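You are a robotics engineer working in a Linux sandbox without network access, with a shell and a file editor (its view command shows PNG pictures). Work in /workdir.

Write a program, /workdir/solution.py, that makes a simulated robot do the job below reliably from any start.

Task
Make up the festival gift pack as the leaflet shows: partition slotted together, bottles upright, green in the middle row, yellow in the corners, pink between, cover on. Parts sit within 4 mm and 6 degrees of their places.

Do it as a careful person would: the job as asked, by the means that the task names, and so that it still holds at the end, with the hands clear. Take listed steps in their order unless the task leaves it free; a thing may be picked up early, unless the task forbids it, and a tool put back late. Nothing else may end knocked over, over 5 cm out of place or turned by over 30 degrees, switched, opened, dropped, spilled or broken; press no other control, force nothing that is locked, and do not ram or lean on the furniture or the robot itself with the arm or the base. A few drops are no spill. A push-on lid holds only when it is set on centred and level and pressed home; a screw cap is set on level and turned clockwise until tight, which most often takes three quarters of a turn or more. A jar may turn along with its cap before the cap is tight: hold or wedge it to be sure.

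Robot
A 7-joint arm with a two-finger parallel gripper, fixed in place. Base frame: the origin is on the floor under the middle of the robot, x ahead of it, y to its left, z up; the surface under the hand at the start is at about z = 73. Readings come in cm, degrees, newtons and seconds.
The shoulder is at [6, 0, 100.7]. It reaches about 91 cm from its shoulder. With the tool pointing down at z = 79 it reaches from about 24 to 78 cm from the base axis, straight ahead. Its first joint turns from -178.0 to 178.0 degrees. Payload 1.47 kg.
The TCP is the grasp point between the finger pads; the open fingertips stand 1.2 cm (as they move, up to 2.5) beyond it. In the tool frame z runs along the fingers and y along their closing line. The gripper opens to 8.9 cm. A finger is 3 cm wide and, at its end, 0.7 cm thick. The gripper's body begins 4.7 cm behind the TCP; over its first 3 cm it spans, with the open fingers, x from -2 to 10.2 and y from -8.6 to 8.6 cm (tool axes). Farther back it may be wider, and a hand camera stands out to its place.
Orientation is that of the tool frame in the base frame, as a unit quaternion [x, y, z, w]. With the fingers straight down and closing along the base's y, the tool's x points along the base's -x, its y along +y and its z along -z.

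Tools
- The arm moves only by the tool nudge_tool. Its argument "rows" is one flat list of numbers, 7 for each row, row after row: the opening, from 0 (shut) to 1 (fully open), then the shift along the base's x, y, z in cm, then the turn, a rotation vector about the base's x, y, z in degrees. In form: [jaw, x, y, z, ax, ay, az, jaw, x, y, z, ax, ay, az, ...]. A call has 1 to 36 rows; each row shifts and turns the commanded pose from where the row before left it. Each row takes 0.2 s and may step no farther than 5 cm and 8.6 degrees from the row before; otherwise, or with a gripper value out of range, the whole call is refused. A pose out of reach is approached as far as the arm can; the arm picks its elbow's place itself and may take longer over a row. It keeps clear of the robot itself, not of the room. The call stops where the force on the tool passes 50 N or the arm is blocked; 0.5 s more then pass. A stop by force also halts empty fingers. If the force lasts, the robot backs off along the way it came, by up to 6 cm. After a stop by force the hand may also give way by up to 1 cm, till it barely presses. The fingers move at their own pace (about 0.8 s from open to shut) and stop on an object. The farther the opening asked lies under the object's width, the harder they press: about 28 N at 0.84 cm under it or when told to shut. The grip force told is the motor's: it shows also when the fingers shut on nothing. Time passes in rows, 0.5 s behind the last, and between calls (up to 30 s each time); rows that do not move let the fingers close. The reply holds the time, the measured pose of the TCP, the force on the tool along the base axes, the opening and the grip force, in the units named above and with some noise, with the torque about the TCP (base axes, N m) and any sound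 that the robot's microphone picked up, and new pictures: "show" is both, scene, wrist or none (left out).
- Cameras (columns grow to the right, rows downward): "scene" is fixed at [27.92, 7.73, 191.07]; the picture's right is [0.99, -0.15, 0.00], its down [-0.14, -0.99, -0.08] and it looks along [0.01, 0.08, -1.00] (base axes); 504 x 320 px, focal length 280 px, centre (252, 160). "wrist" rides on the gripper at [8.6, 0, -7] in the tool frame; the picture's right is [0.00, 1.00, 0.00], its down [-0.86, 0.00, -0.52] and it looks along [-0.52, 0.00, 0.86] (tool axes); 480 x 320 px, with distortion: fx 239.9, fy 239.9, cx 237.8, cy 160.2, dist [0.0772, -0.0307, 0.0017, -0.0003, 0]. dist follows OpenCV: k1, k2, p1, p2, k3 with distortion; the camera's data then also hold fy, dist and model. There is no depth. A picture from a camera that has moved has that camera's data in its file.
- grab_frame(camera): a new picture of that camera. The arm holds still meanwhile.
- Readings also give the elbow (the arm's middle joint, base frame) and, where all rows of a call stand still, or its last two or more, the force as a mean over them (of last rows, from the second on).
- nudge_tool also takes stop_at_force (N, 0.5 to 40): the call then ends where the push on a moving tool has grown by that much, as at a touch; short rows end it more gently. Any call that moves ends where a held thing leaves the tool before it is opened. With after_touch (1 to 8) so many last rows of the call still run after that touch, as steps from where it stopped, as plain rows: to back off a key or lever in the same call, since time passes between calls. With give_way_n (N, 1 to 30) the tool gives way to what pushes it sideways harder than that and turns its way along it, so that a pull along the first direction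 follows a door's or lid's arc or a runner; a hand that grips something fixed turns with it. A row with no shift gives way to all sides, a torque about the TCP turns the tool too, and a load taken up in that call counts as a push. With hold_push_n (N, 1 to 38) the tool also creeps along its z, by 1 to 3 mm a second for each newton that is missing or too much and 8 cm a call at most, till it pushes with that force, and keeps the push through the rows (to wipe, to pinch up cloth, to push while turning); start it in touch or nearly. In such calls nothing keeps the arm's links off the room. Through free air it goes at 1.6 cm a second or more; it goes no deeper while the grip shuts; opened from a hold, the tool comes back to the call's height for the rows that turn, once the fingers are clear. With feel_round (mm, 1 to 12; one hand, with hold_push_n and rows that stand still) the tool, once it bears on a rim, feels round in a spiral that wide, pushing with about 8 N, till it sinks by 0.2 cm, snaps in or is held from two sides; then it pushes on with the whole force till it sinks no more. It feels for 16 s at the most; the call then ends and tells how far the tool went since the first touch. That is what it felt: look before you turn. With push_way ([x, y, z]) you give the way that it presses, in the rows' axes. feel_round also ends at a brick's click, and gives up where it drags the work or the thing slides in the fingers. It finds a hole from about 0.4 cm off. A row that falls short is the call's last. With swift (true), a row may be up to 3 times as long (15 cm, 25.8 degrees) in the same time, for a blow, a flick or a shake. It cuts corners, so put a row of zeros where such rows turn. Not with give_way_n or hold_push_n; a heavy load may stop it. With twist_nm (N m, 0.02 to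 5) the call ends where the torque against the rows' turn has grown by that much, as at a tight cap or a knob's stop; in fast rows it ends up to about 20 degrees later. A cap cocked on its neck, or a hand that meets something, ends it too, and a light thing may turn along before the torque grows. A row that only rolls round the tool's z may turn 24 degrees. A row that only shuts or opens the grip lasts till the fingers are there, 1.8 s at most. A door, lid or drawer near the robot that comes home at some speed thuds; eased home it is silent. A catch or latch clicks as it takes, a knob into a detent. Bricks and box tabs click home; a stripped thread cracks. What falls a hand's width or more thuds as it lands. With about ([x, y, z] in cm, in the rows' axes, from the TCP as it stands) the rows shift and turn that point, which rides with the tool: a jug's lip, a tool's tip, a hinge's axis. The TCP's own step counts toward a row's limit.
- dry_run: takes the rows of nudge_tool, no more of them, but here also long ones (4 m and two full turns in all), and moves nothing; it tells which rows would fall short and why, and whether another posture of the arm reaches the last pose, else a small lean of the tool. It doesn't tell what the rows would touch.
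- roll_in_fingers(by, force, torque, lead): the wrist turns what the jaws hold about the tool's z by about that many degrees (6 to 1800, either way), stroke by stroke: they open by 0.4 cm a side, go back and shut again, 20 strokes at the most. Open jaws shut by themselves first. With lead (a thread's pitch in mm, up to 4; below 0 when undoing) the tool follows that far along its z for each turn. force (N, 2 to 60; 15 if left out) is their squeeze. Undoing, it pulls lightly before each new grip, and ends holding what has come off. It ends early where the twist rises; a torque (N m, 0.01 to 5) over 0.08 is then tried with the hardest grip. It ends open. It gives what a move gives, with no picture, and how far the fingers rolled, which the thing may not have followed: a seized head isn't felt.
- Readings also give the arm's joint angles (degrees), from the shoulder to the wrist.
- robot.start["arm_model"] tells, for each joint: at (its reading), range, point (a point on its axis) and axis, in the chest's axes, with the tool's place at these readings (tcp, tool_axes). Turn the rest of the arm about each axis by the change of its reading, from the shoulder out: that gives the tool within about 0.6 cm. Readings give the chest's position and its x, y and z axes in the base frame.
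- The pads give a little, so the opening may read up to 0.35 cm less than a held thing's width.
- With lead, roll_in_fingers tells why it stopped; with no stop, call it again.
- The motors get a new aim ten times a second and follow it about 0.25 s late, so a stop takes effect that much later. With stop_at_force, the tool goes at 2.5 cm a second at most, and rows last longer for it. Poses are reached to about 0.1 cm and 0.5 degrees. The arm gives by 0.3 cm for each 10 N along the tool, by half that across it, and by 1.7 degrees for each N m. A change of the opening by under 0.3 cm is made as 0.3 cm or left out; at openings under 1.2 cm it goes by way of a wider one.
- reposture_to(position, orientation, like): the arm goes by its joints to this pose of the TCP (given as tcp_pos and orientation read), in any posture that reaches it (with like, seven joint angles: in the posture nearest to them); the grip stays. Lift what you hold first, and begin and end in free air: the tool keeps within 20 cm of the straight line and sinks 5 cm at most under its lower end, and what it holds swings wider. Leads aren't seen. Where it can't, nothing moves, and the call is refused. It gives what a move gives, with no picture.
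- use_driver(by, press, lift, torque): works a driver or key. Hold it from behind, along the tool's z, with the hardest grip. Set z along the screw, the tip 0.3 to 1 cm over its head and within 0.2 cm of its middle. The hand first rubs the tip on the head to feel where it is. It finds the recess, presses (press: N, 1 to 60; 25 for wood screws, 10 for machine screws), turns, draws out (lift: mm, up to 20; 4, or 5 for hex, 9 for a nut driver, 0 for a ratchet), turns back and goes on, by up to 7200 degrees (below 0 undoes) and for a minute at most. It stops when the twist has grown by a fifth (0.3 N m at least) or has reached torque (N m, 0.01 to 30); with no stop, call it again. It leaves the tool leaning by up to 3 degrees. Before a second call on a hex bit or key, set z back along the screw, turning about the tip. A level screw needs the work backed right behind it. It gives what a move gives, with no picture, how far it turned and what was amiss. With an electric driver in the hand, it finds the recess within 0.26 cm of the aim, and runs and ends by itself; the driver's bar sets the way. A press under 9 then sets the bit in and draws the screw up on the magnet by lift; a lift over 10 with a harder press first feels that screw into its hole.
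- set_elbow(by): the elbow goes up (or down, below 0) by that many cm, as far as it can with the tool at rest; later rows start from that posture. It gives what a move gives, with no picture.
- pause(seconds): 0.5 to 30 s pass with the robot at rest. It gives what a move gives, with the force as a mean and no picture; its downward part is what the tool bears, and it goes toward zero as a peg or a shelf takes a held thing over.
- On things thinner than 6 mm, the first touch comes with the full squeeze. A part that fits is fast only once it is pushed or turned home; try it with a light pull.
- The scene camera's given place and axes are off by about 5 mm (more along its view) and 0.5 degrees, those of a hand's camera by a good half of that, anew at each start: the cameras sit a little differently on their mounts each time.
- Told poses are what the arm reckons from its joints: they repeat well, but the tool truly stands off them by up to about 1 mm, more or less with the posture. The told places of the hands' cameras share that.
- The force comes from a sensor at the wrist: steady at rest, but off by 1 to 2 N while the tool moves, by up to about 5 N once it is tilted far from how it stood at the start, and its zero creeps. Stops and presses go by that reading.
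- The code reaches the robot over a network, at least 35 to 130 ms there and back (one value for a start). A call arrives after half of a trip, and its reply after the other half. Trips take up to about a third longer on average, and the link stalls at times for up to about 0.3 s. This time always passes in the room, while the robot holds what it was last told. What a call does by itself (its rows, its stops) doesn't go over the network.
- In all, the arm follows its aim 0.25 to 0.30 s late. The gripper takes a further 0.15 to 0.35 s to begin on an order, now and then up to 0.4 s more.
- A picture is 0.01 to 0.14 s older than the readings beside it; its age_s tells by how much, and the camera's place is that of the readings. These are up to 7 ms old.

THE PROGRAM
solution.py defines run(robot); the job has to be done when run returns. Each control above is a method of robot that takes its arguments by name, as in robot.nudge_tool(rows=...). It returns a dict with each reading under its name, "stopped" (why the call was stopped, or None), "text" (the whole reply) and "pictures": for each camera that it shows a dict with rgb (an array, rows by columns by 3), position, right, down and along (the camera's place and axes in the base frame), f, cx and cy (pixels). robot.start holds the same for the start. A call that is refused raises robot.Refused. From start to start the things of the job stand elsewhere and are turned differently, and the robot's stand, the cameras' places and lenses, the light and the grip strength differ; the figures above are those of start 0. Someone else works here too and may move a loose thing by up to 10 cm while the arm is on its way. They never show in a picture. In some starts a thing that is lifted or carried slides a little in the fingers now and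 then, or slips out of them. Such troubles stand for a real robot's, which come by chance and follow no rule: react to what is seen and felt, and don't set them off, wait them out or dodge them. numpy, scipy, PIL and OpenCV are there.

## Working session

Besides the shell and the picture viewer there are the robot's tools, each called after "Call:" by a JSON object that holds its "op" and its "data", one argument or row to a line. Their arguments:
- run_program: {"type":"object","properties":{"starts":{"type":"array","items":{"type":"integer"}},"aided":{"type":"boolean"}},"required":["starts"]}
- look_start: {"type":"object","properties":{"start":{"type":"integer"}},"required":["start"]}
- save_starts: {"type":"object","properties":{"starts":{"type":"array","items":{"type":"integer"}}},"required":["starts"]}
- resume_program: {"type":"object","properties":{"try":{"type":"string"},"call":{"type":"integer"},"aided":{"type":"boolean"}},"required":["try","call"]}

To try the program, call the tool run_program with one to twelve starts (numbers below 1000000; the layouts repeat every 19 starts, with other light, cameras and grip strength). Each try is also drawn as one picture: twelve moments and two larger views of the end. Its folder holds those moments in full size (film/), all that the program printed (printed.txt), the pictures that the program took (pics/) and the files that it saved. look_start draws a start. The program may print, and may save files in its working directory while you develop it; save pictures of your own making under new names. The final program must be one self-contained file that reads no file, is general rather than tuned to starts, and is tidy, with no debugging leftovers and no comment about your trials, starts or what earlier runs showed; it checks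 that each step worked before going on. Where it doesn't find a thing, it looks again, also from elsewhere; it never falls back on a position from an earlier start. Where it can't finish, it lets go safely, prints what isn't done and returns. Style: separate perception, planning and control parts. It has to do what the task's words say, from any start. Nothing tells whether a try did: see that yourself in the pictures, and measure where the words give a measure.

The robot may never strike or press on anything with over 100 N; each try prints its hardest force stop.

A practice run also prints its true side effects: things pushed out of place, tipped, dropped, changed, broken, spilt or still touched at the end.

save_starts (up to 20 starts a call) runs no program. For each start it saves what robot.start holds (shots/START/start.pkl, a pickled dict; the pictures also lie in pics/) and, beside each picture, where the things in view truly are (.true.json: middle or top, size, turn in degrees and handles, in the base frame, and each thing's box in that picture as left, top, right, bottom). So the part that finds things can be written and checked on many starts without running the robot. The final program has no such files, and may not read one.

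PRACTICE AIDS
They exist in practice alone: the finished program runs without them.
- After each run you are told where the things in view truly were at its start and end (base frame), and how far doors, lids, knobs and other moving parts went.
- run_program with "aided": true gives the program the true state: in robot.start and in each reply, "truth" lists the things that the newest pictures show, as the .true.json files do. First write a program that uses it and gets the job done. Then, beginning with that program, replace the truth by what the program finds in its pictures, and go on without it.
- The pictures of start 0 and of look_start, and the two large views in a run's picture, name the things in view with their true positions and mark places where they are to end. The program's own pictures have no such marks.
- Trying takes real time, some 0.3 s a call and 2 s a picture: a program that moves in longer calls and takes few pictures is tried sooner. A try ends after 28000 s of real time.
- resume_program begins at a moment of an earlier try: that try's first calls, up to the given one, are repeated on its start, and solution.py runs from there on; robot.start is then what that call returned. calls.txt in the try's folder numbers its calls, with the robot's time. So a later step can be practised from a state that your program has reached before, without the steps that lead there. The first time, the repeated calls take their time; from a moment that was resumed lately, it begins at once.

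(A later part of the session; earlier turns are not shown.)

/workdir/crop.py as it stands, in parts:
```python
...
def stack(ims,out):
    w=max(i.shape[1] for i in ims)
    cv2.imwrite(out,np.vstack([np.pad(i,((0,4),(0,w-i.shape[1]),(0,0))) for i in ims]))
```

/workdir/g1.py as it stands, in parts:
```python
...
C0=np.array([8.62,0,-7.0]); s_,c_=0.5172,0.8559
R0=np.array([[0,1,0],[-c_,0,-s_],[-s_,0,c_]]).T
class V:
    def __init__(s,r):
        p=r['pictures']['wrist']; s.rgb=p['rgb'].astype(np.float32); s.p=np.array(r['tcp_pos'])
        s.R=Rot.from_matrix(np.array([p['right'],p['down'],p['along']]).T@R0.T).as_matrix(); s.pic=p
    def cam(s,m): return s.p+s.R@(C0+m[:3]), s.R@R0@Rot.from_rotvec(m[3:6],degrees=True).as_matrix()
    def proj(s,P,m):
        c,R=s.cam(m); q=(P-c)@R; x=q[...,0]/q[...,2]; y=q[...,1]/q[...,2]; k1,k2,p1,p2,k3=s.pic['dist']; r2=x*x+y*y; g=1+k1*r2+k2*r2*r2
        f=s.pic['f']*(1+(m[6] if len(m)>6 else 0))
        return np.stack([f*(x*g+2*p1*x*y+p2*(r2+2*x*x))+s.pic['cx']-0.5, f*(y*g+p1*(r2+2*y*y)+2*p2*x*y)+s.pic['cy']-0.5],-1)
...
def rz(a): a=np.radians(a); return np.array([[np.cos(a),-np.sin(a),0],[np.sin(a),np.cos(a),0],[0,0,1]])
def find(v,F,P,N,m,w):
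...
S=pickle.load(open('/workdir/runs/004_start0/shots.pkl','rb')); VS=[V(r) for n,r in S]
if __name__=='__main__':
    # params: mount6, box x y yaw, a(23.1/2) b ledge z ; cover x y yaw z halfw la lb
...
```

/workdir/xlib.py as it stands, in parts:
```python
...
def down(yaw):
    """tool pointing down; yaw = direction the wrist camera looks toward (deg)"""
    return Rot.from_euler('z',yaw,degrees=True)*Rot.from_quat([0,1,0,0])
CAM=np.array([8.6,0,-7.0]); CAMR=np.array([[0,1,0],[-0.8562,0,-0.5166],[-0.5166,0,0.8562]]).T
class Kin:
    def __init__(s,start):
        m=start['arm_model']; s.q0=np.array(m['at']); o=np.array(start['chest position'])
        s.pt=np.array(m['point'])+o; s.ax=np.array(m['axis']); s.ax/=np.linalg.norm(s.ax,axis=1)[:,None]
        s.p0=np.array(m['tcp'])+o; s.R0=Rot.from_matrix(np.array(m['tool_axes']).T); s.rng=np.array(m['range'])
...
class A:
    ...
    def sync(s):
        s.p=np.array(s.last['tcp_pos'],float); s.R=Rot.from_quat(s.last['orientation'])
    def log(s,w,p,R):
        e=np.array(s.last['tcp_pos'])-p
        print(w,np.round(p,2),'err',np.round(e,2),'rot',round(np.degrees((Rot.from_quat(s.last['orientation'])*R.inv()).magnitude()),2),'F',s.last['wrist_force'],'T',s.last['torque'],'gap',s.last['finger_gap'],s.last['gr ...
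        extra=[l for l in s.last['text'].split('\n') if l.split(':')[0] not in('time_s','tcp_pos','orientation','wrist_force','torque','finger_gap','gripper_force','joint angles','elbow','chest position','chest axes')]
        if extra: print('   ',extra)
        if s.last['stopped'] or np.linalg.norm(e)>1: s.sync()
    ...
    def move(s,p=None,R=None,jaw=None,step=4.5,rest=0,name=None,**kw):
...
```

View /workdir/v/a.png

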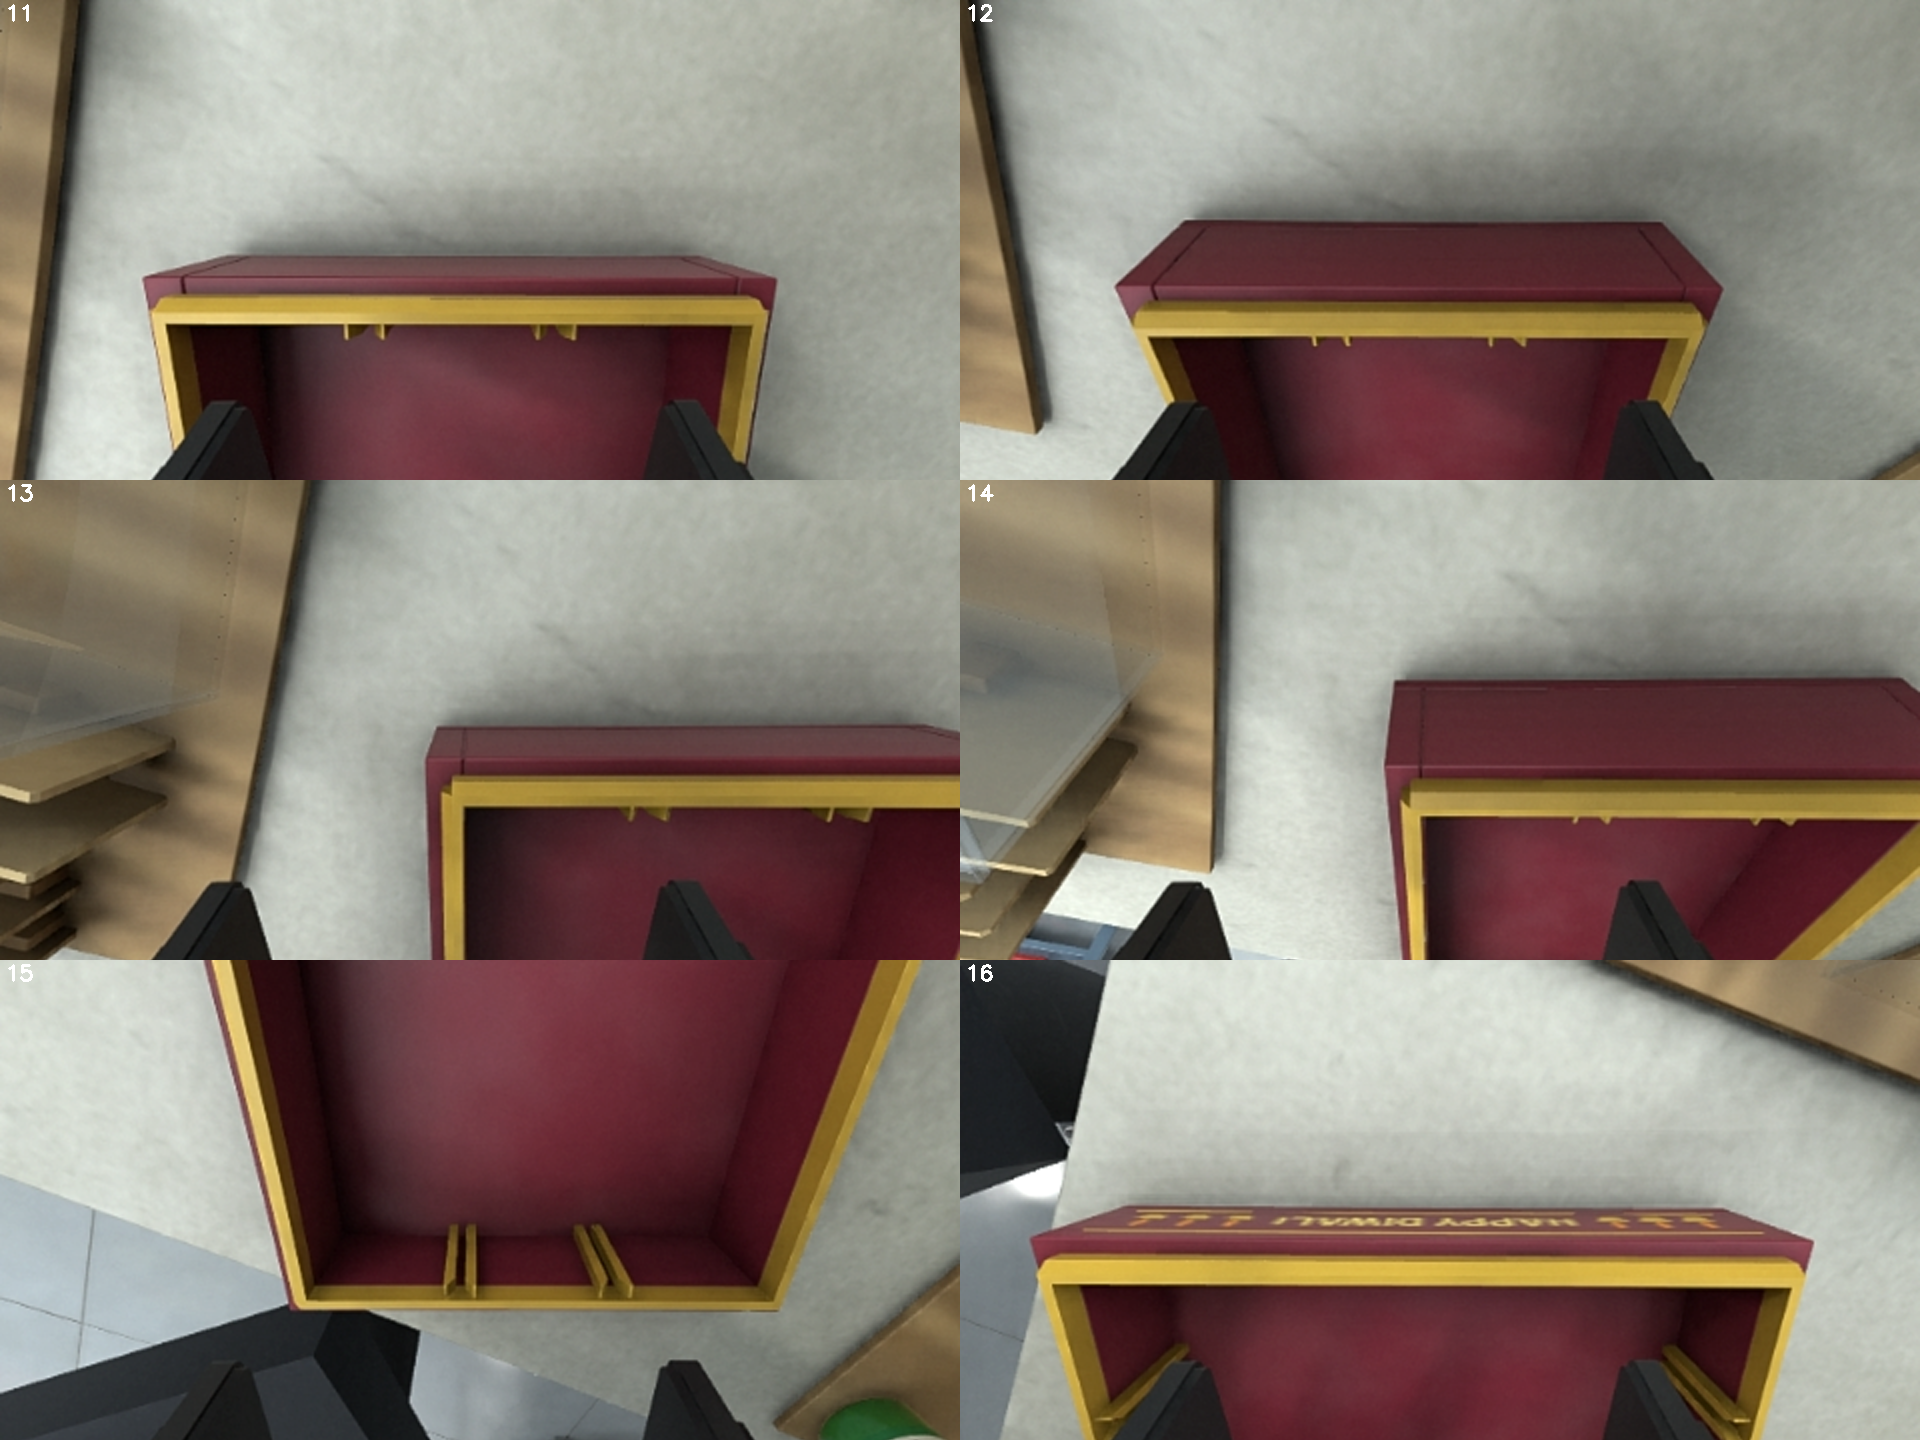

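```bash
cd /workdir; cat > g2.py <<'E'
from g1 import *
S5=pickle.load(open('/workdir/runs/005_start0/shots.pkl','rb')); V5=[V(r) for n,r in S5]
views=VS[:13]+V5[:17]
names='mx my mz rx ry rz bx by byaw a b ztop zled w1 w2 zc df'.split()
def pts(x,v,side,outer):
    a,b,zt,zl,w1,w2,zc=x[9:16]; t=np.linspace(-.9,.9,30)
    N=np.array([[1,0,0],[0,1,0],[-1,0,0],[0,-1,0]][side],float); T=np.cross([0,0,1],N); h,l=(a,b) if side%2==0 else (b,a)
    c=(v.cam(x)[0]-[x[6],x[7],0])@rz(x[8]); d=c@N
    cs=np.array([[h,zt],[h,zl],[h+w1,zt],[h+w2,zc],[h+w2,zl]]); sl=(cs[:,0]-d)/(c[2]-cs[:,1]); e=cs[sl.argmax() if outer else sl.argmin()]
    if side%2==0 and not outer: t=t[abs(abs(t*l)-2.65)>1.3]
    P=N*e[0]+t[:,None]*l*T+[0,0,e[1]]; return P@rz(x[8]).T+[x[6],x[7],0],np.tile((N if outer else -N)@rz(x[8]).T,(len(t),1))
x=np.array([0,0,0,0,0,0,31.3,34.1,71,10.55,7.9,79,78,.35,.6,78.5,0])
mm=lambda x:np.r_[x[:6],x[16]]
for w in (7,5,3,2,2):
    obs=[]
    for v in views:
        F=v.rgb[...,1]-v.rgb[...,2]
        for side in range(4):
            for o in (0,1):
                P,N=pts(x,v,side,o); u,n,ok=find(v,F,P,N,mm(x),w); obs.append((v,side,o,u,n,ok))
    def res(x): return np.hstack([(((v.proj(pts(x,v,s,o)[0],mm(x))-u)*n).sum(1))[ok] for v,s,o,u,n,ok in obs]+[x[16]*(1e4 if w>2 else 1e4)])
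    r=least_squares(res,x,loss='cauchy',f_scale=.3 if w<4 else 1); x=r.x
    print(w,len(r.fun),np.median(abs(r.fun)),x)
J=r.jac; sd=np.sqrt(np.diag(np.linalg.pinv(J.T@J)))*.3
print([(n,round(a,3),round(b,3)) for n,a,b in zip(names,x.tolist(),sd.tolist())])
for k,v in enumerate(views):
    ob=[o for o in obs if o[0] is v]
    def r1(p):
        y=x.copy(); y[6:9]+=p; return np.hstack([(((v.proj(pts(y,v,s,o)[0],mm(y))-u)*n).sum(1))[ok] for v,s,o,u,n,ok in ob])
    q=least_squares(r1,np.zeros(3),loss='cauchy',f_scale=.3); print(k,q.x,np.median(abs(q.fun)).round(2),len(q.fun))
np.save('x1.npy',x)
E
python3 g2.py
```

```text
Traceback (most recent call last):
  File "/workdir/g2.py", line 22, in <module>
    r=least_squares(res,x,loss='cauchy',f_scale=.3 if w<4 else 1); x=r.x
  File "/workdir/g2.py", line 21, in res
    def res(x): return np.hstack([(((v.proj(pts(x,v,s,o)[0],mm(x))-u)*n).sum(1))[ok] for v,s,o,u,n,ok in obs]+[x[16]*(1e4 if w>2 else 1e4)])
                                     ~~~~~~~~~~~~~~~~~~~~~~~~~~~~~^~
ValueError: operands could not be broadcast together with shapes (16,2) (20,2) 
```

```bash
cd /workdir; sed -i 's/t=t\[abs(abs(t\*l)-2.65)>1.3\]/t=t[abs(abs(t*7.9)-2.65)>1.3]/' g2.py; python3 g2.py
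```

```text
7 5505 0.17483272102951744 [-0.179  0.387 -0.043 -0.004  0.071  0.109 31.257 34.179 70.744 10.445  7.794 78.986 77.987  0.314  0.585 78.564  0.003]
5 5647 0.1797825036570767 [-0.193  0.387 -0.024 -0.003  0.074  0.112 31.256 34.179 70.742 10.446  7.797 78.991 77.989  0.306  0.583 78.571  0.002]
3 5568 0.16233792135954345 [-0.188  0.383 -0.027 -0.003  0.083  0.088 31.261 34.178 70.761 10.444  7.791 78.974 77.981  0.321  0.59  78.567  0.003]
2 5530 0.15797825092074275 [-0.188  0.384 -0.028 -0.001  0.082  0.087 31.261 34.178 70.76  10.443  7.79  78.972 77.981  0.323  0.591 78.567  0.003]
2 5531 0.15781734749075035 [-0.188  0.384 -0.028 -0.001  0.082  0.087 31.261 34.178 70.76  10.443  7.79  78.972 77.981  0.323  0.591 78.566  0.003]
[('mx', -0.188, 0.007), ('my', 0.384, 0.004), ('mz', -0.028, 0.009), ('rx', -0.001, 0.007), ('ry', 0.082, 0.008), ('rz', 0.087, 0.008), ('bx', 31.261, 0.001), ('by', 34.178, 0.001), ('byaw', 70.76, 0.01), ('a', 10.443, 0.002), ('b', 7.79, 0.002), ('ztop', 78.972, 0.006), ('zled', 77.981, 0.005), ('w1', 0.323, 0.005), ('w2', 0.591, 0.002), ('zc', 78.566, 0.007), ('df', 0.003, 0.0)]
0 [-0.015  0.023 -0.01 ] 0.11 220
1 [-0.025  0.002  0.028] 0.13 198
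2 [ 0.007 -0.022 -0.028] 0.16 194
3 [-0.029 -0.1   -0.125] 0.17 220
4 [0.001 0.017 0.064] 0.1 220
5 [-0.004 -0.029 -0.004] 0.15 194
6 [-0.016 -0.007  0.114] 0.11 220
7 [0.025 0.031 0.04 ] 0.1 220
8 [-0.006 -0.003  0.043] 0.14 198
9 [-0.002 -0.01  -0.015] 0.08 220
10 [ 0.005 -0.006 -0.033] 0.14 218
11 [-0.04   0.013  0.005] 0.13 176
12 [ 0.013  0.033 -0.011] 0.16 206
13 [-0.015  0.01   0.031] 0.11 201
14 [-0.01   0.019  0.074] 0.09 203
15 [ 0.01  -0.005  0.013] 0.1 204
16 [ 0.016  0.006 -0.035] 0.07 199
17 [ 0.033 -0.014 -0.008] 0.09 197
18 [-0.022  0.007  0.034] 0.12 211
19 [0.006 0.018 0.065] 0.11 209
20 [ 0.001 -0.018 -0.026] 0.16 210
21 [-0.01   0.034  0.075] 0.12 168
22 [ 0.009  0.012 -0.019] 0.11 168
23 [ 0.008  0.006 -0.01 ] 0.09 168
24 [ 0.025 -0.046  0.02 ] 0.17 72
25 [0.006 0.001 0.02 ] 0.1 142
26 [ 0.001 -0.005 -0.042] 0.1 89
27 [-0.023  0.021 -0.017] 0.08 182
28 [-0.004 -0.003  0.002] 0.12 102
29 [-0.014 -0.039 -0.102] 0.11 101
```

```bash
cd /workdir; cat > g3.py <<'E'
from g1 import *
S5=pickle.load(open('/workdir/runs/005_start0/shots.pkl','rb')); V5=[V(r) for n,r in S5]
x=np.load('x1.npy'); m=np.r_[x[:6],x[16]]
def plane(v,o,ex,ey,xr,yr,sc,gain=1.5):
    X,Y=np.meshgrid(np.arange(xr[0],xr[1],1/sc),np.arange(yr[1],yr[0],-1/sc))
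    P=np.array(o)+X[...,None]*np.array(ex)+Y[...,None]*np.array(ey)
    u=v.proj(P,m).astype(np.float32); im=np.clip(cv2.remap(v.rgb,u[...,0],u[...,1],cv2.INTER_CUBIC)*gain,0,255).astype(np.uint8)[...,::-1].copy()
    for g in range(int(np.ceil(xr[0])),int(xr[1])+1):
        c=int(round((g-xr[0])*sc)); cv2.line(im,(c,0),(c,12),(255,255,0),1); cv2.putText(im,str(g),(c+2,24),0,.45,(255,255,0),1)
        for h in range(int(np.ceil(yr[0])),int(yr[1])+1): cv2.circle(im,(c,int(round((yr[1]-h)*sc))),1,(255,255,0),-1)
    for h in range(int(np.ceil(yr[0])),int(yr[1])+1): cv2.putText(im,str(h),(2,int(round((yr[1]-h)*sc))),0,.45,(255,255,0),1)
    return im
if __name__=='__main__':
    from crop import stack
    R=rz(x[8]); o=np.array([x[6],x[7],0])
    a=plane(V5[15],o-R[:,0]*(10.45-.5),R[:,1],[0,0,1],(-5,5),(72.5,80),70)
    S3=pickle.load(open('/workdir/runs/003_start0/shots.pkl','rb'))
    r=S3[13][1]; p=r['pictures']['wrist']; Rt=np.array([p['right'],p['down'],p['along']]).T@R0.T; r['tcp_pos']=p['position']-Rt@C0-[.08,-.06,-.03]; v=V(r)
    Q=rz(-38); b=plane(v,np.array([4.1,49.65,0])-.15*Q[:,1],Q[:,0],[0,0,1],(-9,9),(73,81),70)
    c=plane(VS[32],VS[32].p+VS[32].R@[1.5,0,0],VS[32].R[:,1],VS[32].R[:,2],(-7,7),(-5,3.5),60,3.5)
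    stack([a,b,c],'v/a.png')
    # cover
    def covpts(x):
        z,hw,la,lb=x[3:7]; P=[];N=[]
        for k in range(4):
            D=np.array([[1,0,0],[0,1,0],[-1,0,0],[0,-1,0]][k],float); T=np.cross([0,0,1],D); L=la if k%2==0 else lb
            for sg in(1,-1):
                for t in np.linspace(3.5,10.9 if k%2==0 else 8.3,10): P.append(D*t+sg*hw*T); N.append(sg*T)
            for t in (-.5,0,.5): P.append(D*L+t*T); N.append(D)
        return (np.array(P)+[0,0,z])@rz(x[2]).T+[x[0],x[1],0],np.array(N)@rz(x[2]).T
    y=np.array([16.3,65.4,-38,82.8,1,11.45,8.8])
    for w in (5,3,2):
        obs=[]
        for k in (20,21,22,23,24):
            v=VS[k]; F=(v.rgb[...,0]+v.rgb[...,1])/2-v.rgb[...,2]; P,N=covpts(y); obs.append((v,)+find(v,F,P,N,m,w))
        r=least_squares(lambda y:np.hstack([((v.proj(covpts(y)[0],m)-u)*n).sum(1)[ok] for v,u,n,ok in obs]),y,loss='cauchy',f_scale=.4); y=r.x; print(y,np.median(abs(r.fun)))
    Q=rz(y[2]); o=np.array([y[0],y[1],0])
    r=S3[13][1]; v=V(r)
    a=plane(v,o,Q[:,0],[0,0,1],(-4,4),(81,88),70)
    b=plane(VS[24],o+[0,0,84],Q[:,0],Q[:,1],(-4,4),(-3.5,3.5),70,1.1)
    d=plane(VS[27],[49.2,1.7,0],rz(-45)[:,0],[0,0,1],(-4,4),(73,89),40)
    e=plane(VS[29],[49.2,1.7,86.2],[1,0,0],[0,1,0],(-3,3),(-3,3),80)
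    f=plane(VS[19],[6.9,53.2,79.8],Q[:,0],Q[:,1],(-12,12),(-6,8),55)
    stack([np.hstack([a,b]),np.hstack([d[:480],e]),f],'v/b.png')
E
python3 g3.py
```

```text
[ 16.208  65.36  -37.762  82.803   1.108  11.475   8.837] 0.14499257743163535
[ 16.208  65.36  -37.765  82.804   1.107  11.473   8.836] 0.14571629000195974
[ 16.208  65.36  -37.765  82.804   1.107  11.473   8.836] 0.1457333894703359
```

View /workdir/v/a.png

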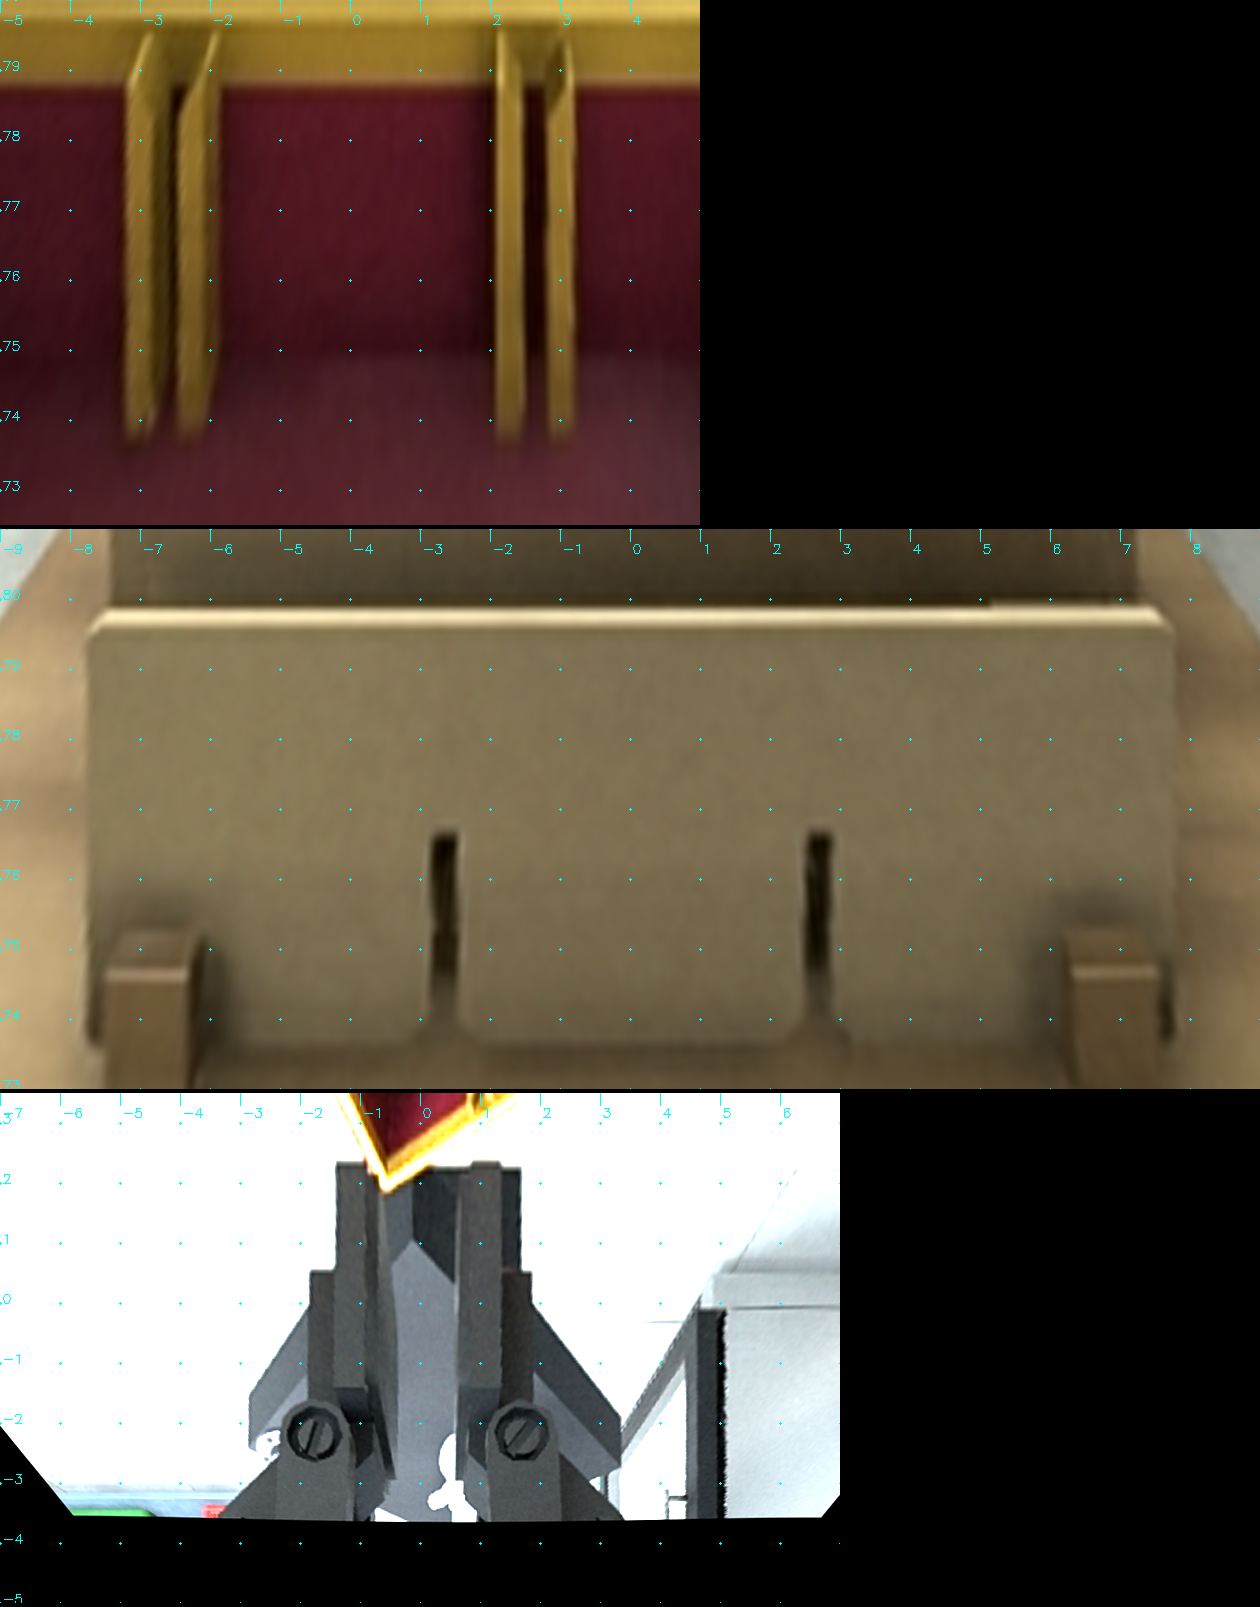

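View /workdir/v/b.png

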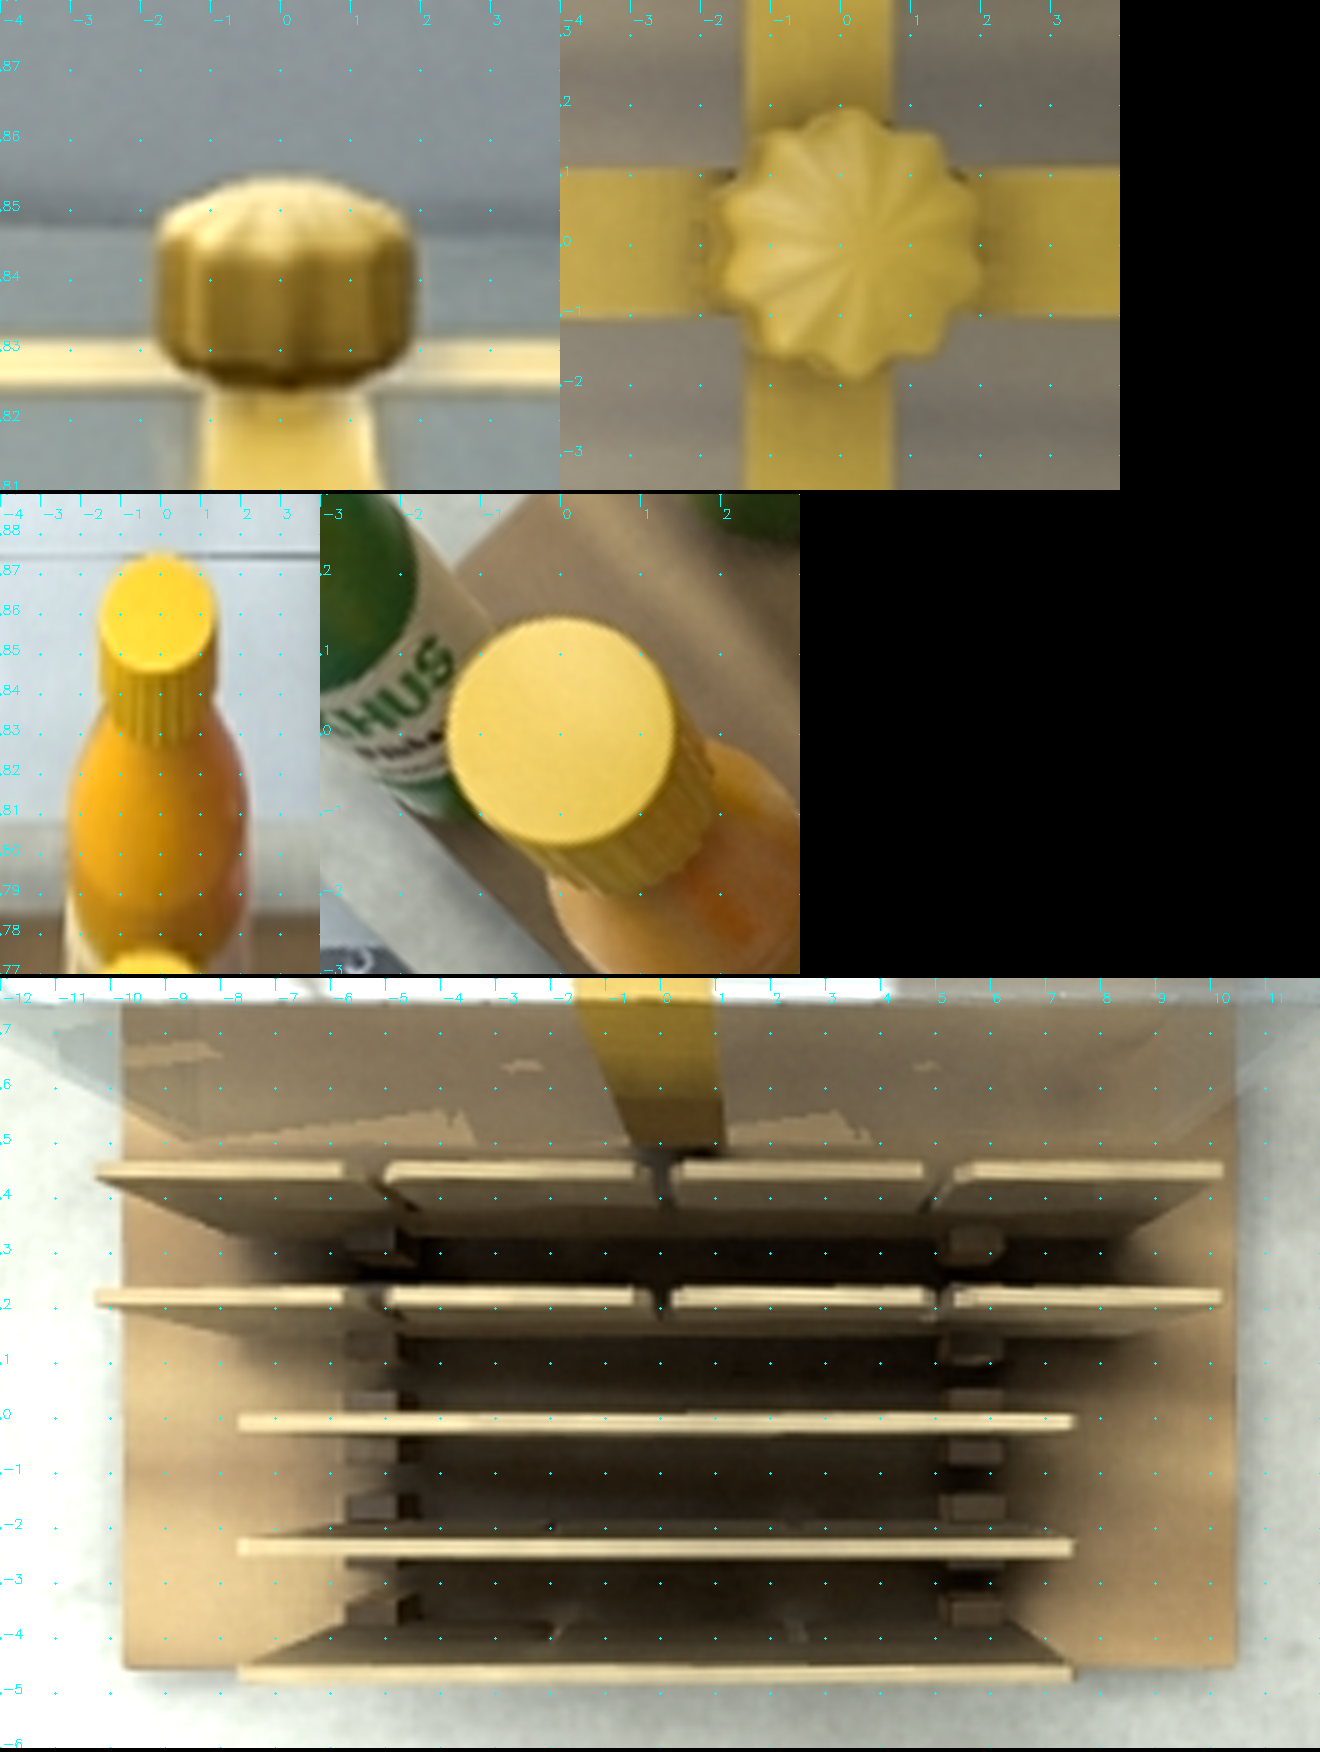

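```bash
cd /workdir; cat > e4.py <<'E'
def run(robot):
    a=A(robot)
    T={}
    for t in robot.start['truth']: T.setdefault(t['name'],[]).append(t)
    a.move([a.p[0],a.p[1],112])
    def view(xy,z,d,yaw,el,name,post=False):
        R=Rot.from_euler('z',yaw,degrees=True)*Rot.from_euler('y',el-58.9,degrees=True)*down(0)
        p=np.array([xy[0],xy[1],z])-d*R.apply(CAMR[:,2])-R.apply(CAM)
        az=np.degrees(np.arctan2(p[1],p[0]-6))
        if post:
            a.last=robot.reposture_to(position=p.tolist(),orientation=R.as_quat().tolist(),like=[az,0,0,100,0,70,(az-yaw)%360-180]); a.log('post',p,R)
        a.sync(); a.move(p,R,rest=2,name=name)
    for az in (0,40,80):
        view([6+54*np.cos(np.radians(az)),54*np.sin(np.radians(az))],73,54,az+180,88,'survey',True)
    c=T['gift pack cover'][0]['centre']; az=np.degrees(np.arctan2(c[1],c[0]-6))
    view(c,82.8,24,az+180,88,'cover')
    s=T['long partition strip'][0]; yaw=s['yaw']+180*round((az+180-s['yaw'])/180)
    view(s['centre'],79.8,22,yaw,88,'strips')
    a.sync(); a.move(a.p+[0,0,10])
    b=T['gift pack base'][0]['centre']; az=np.degrees(np.arctan2(b[1],b[0]-6))
    view(b,79,32,az+180,59,'box',True)
    b=np.mean([t['centre'] for n in T if 'bottle' in n for t in T[n]],0); az=np.degrees(np.arctan2(b[1],b[0]-6))
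    view(b,86,30,az+180,88,'bottles',True)
    for n in ('khus sherbet bottle','rose sherbet bottle'):
        b=T[n][1]['centre']; a.sync(); a.move([b[0],b[1],94],down(az+180),jaw=.52,rest=3,name='cap')
E
cat xlib.py e4.py > solution.py
```

```text
(no output)
```

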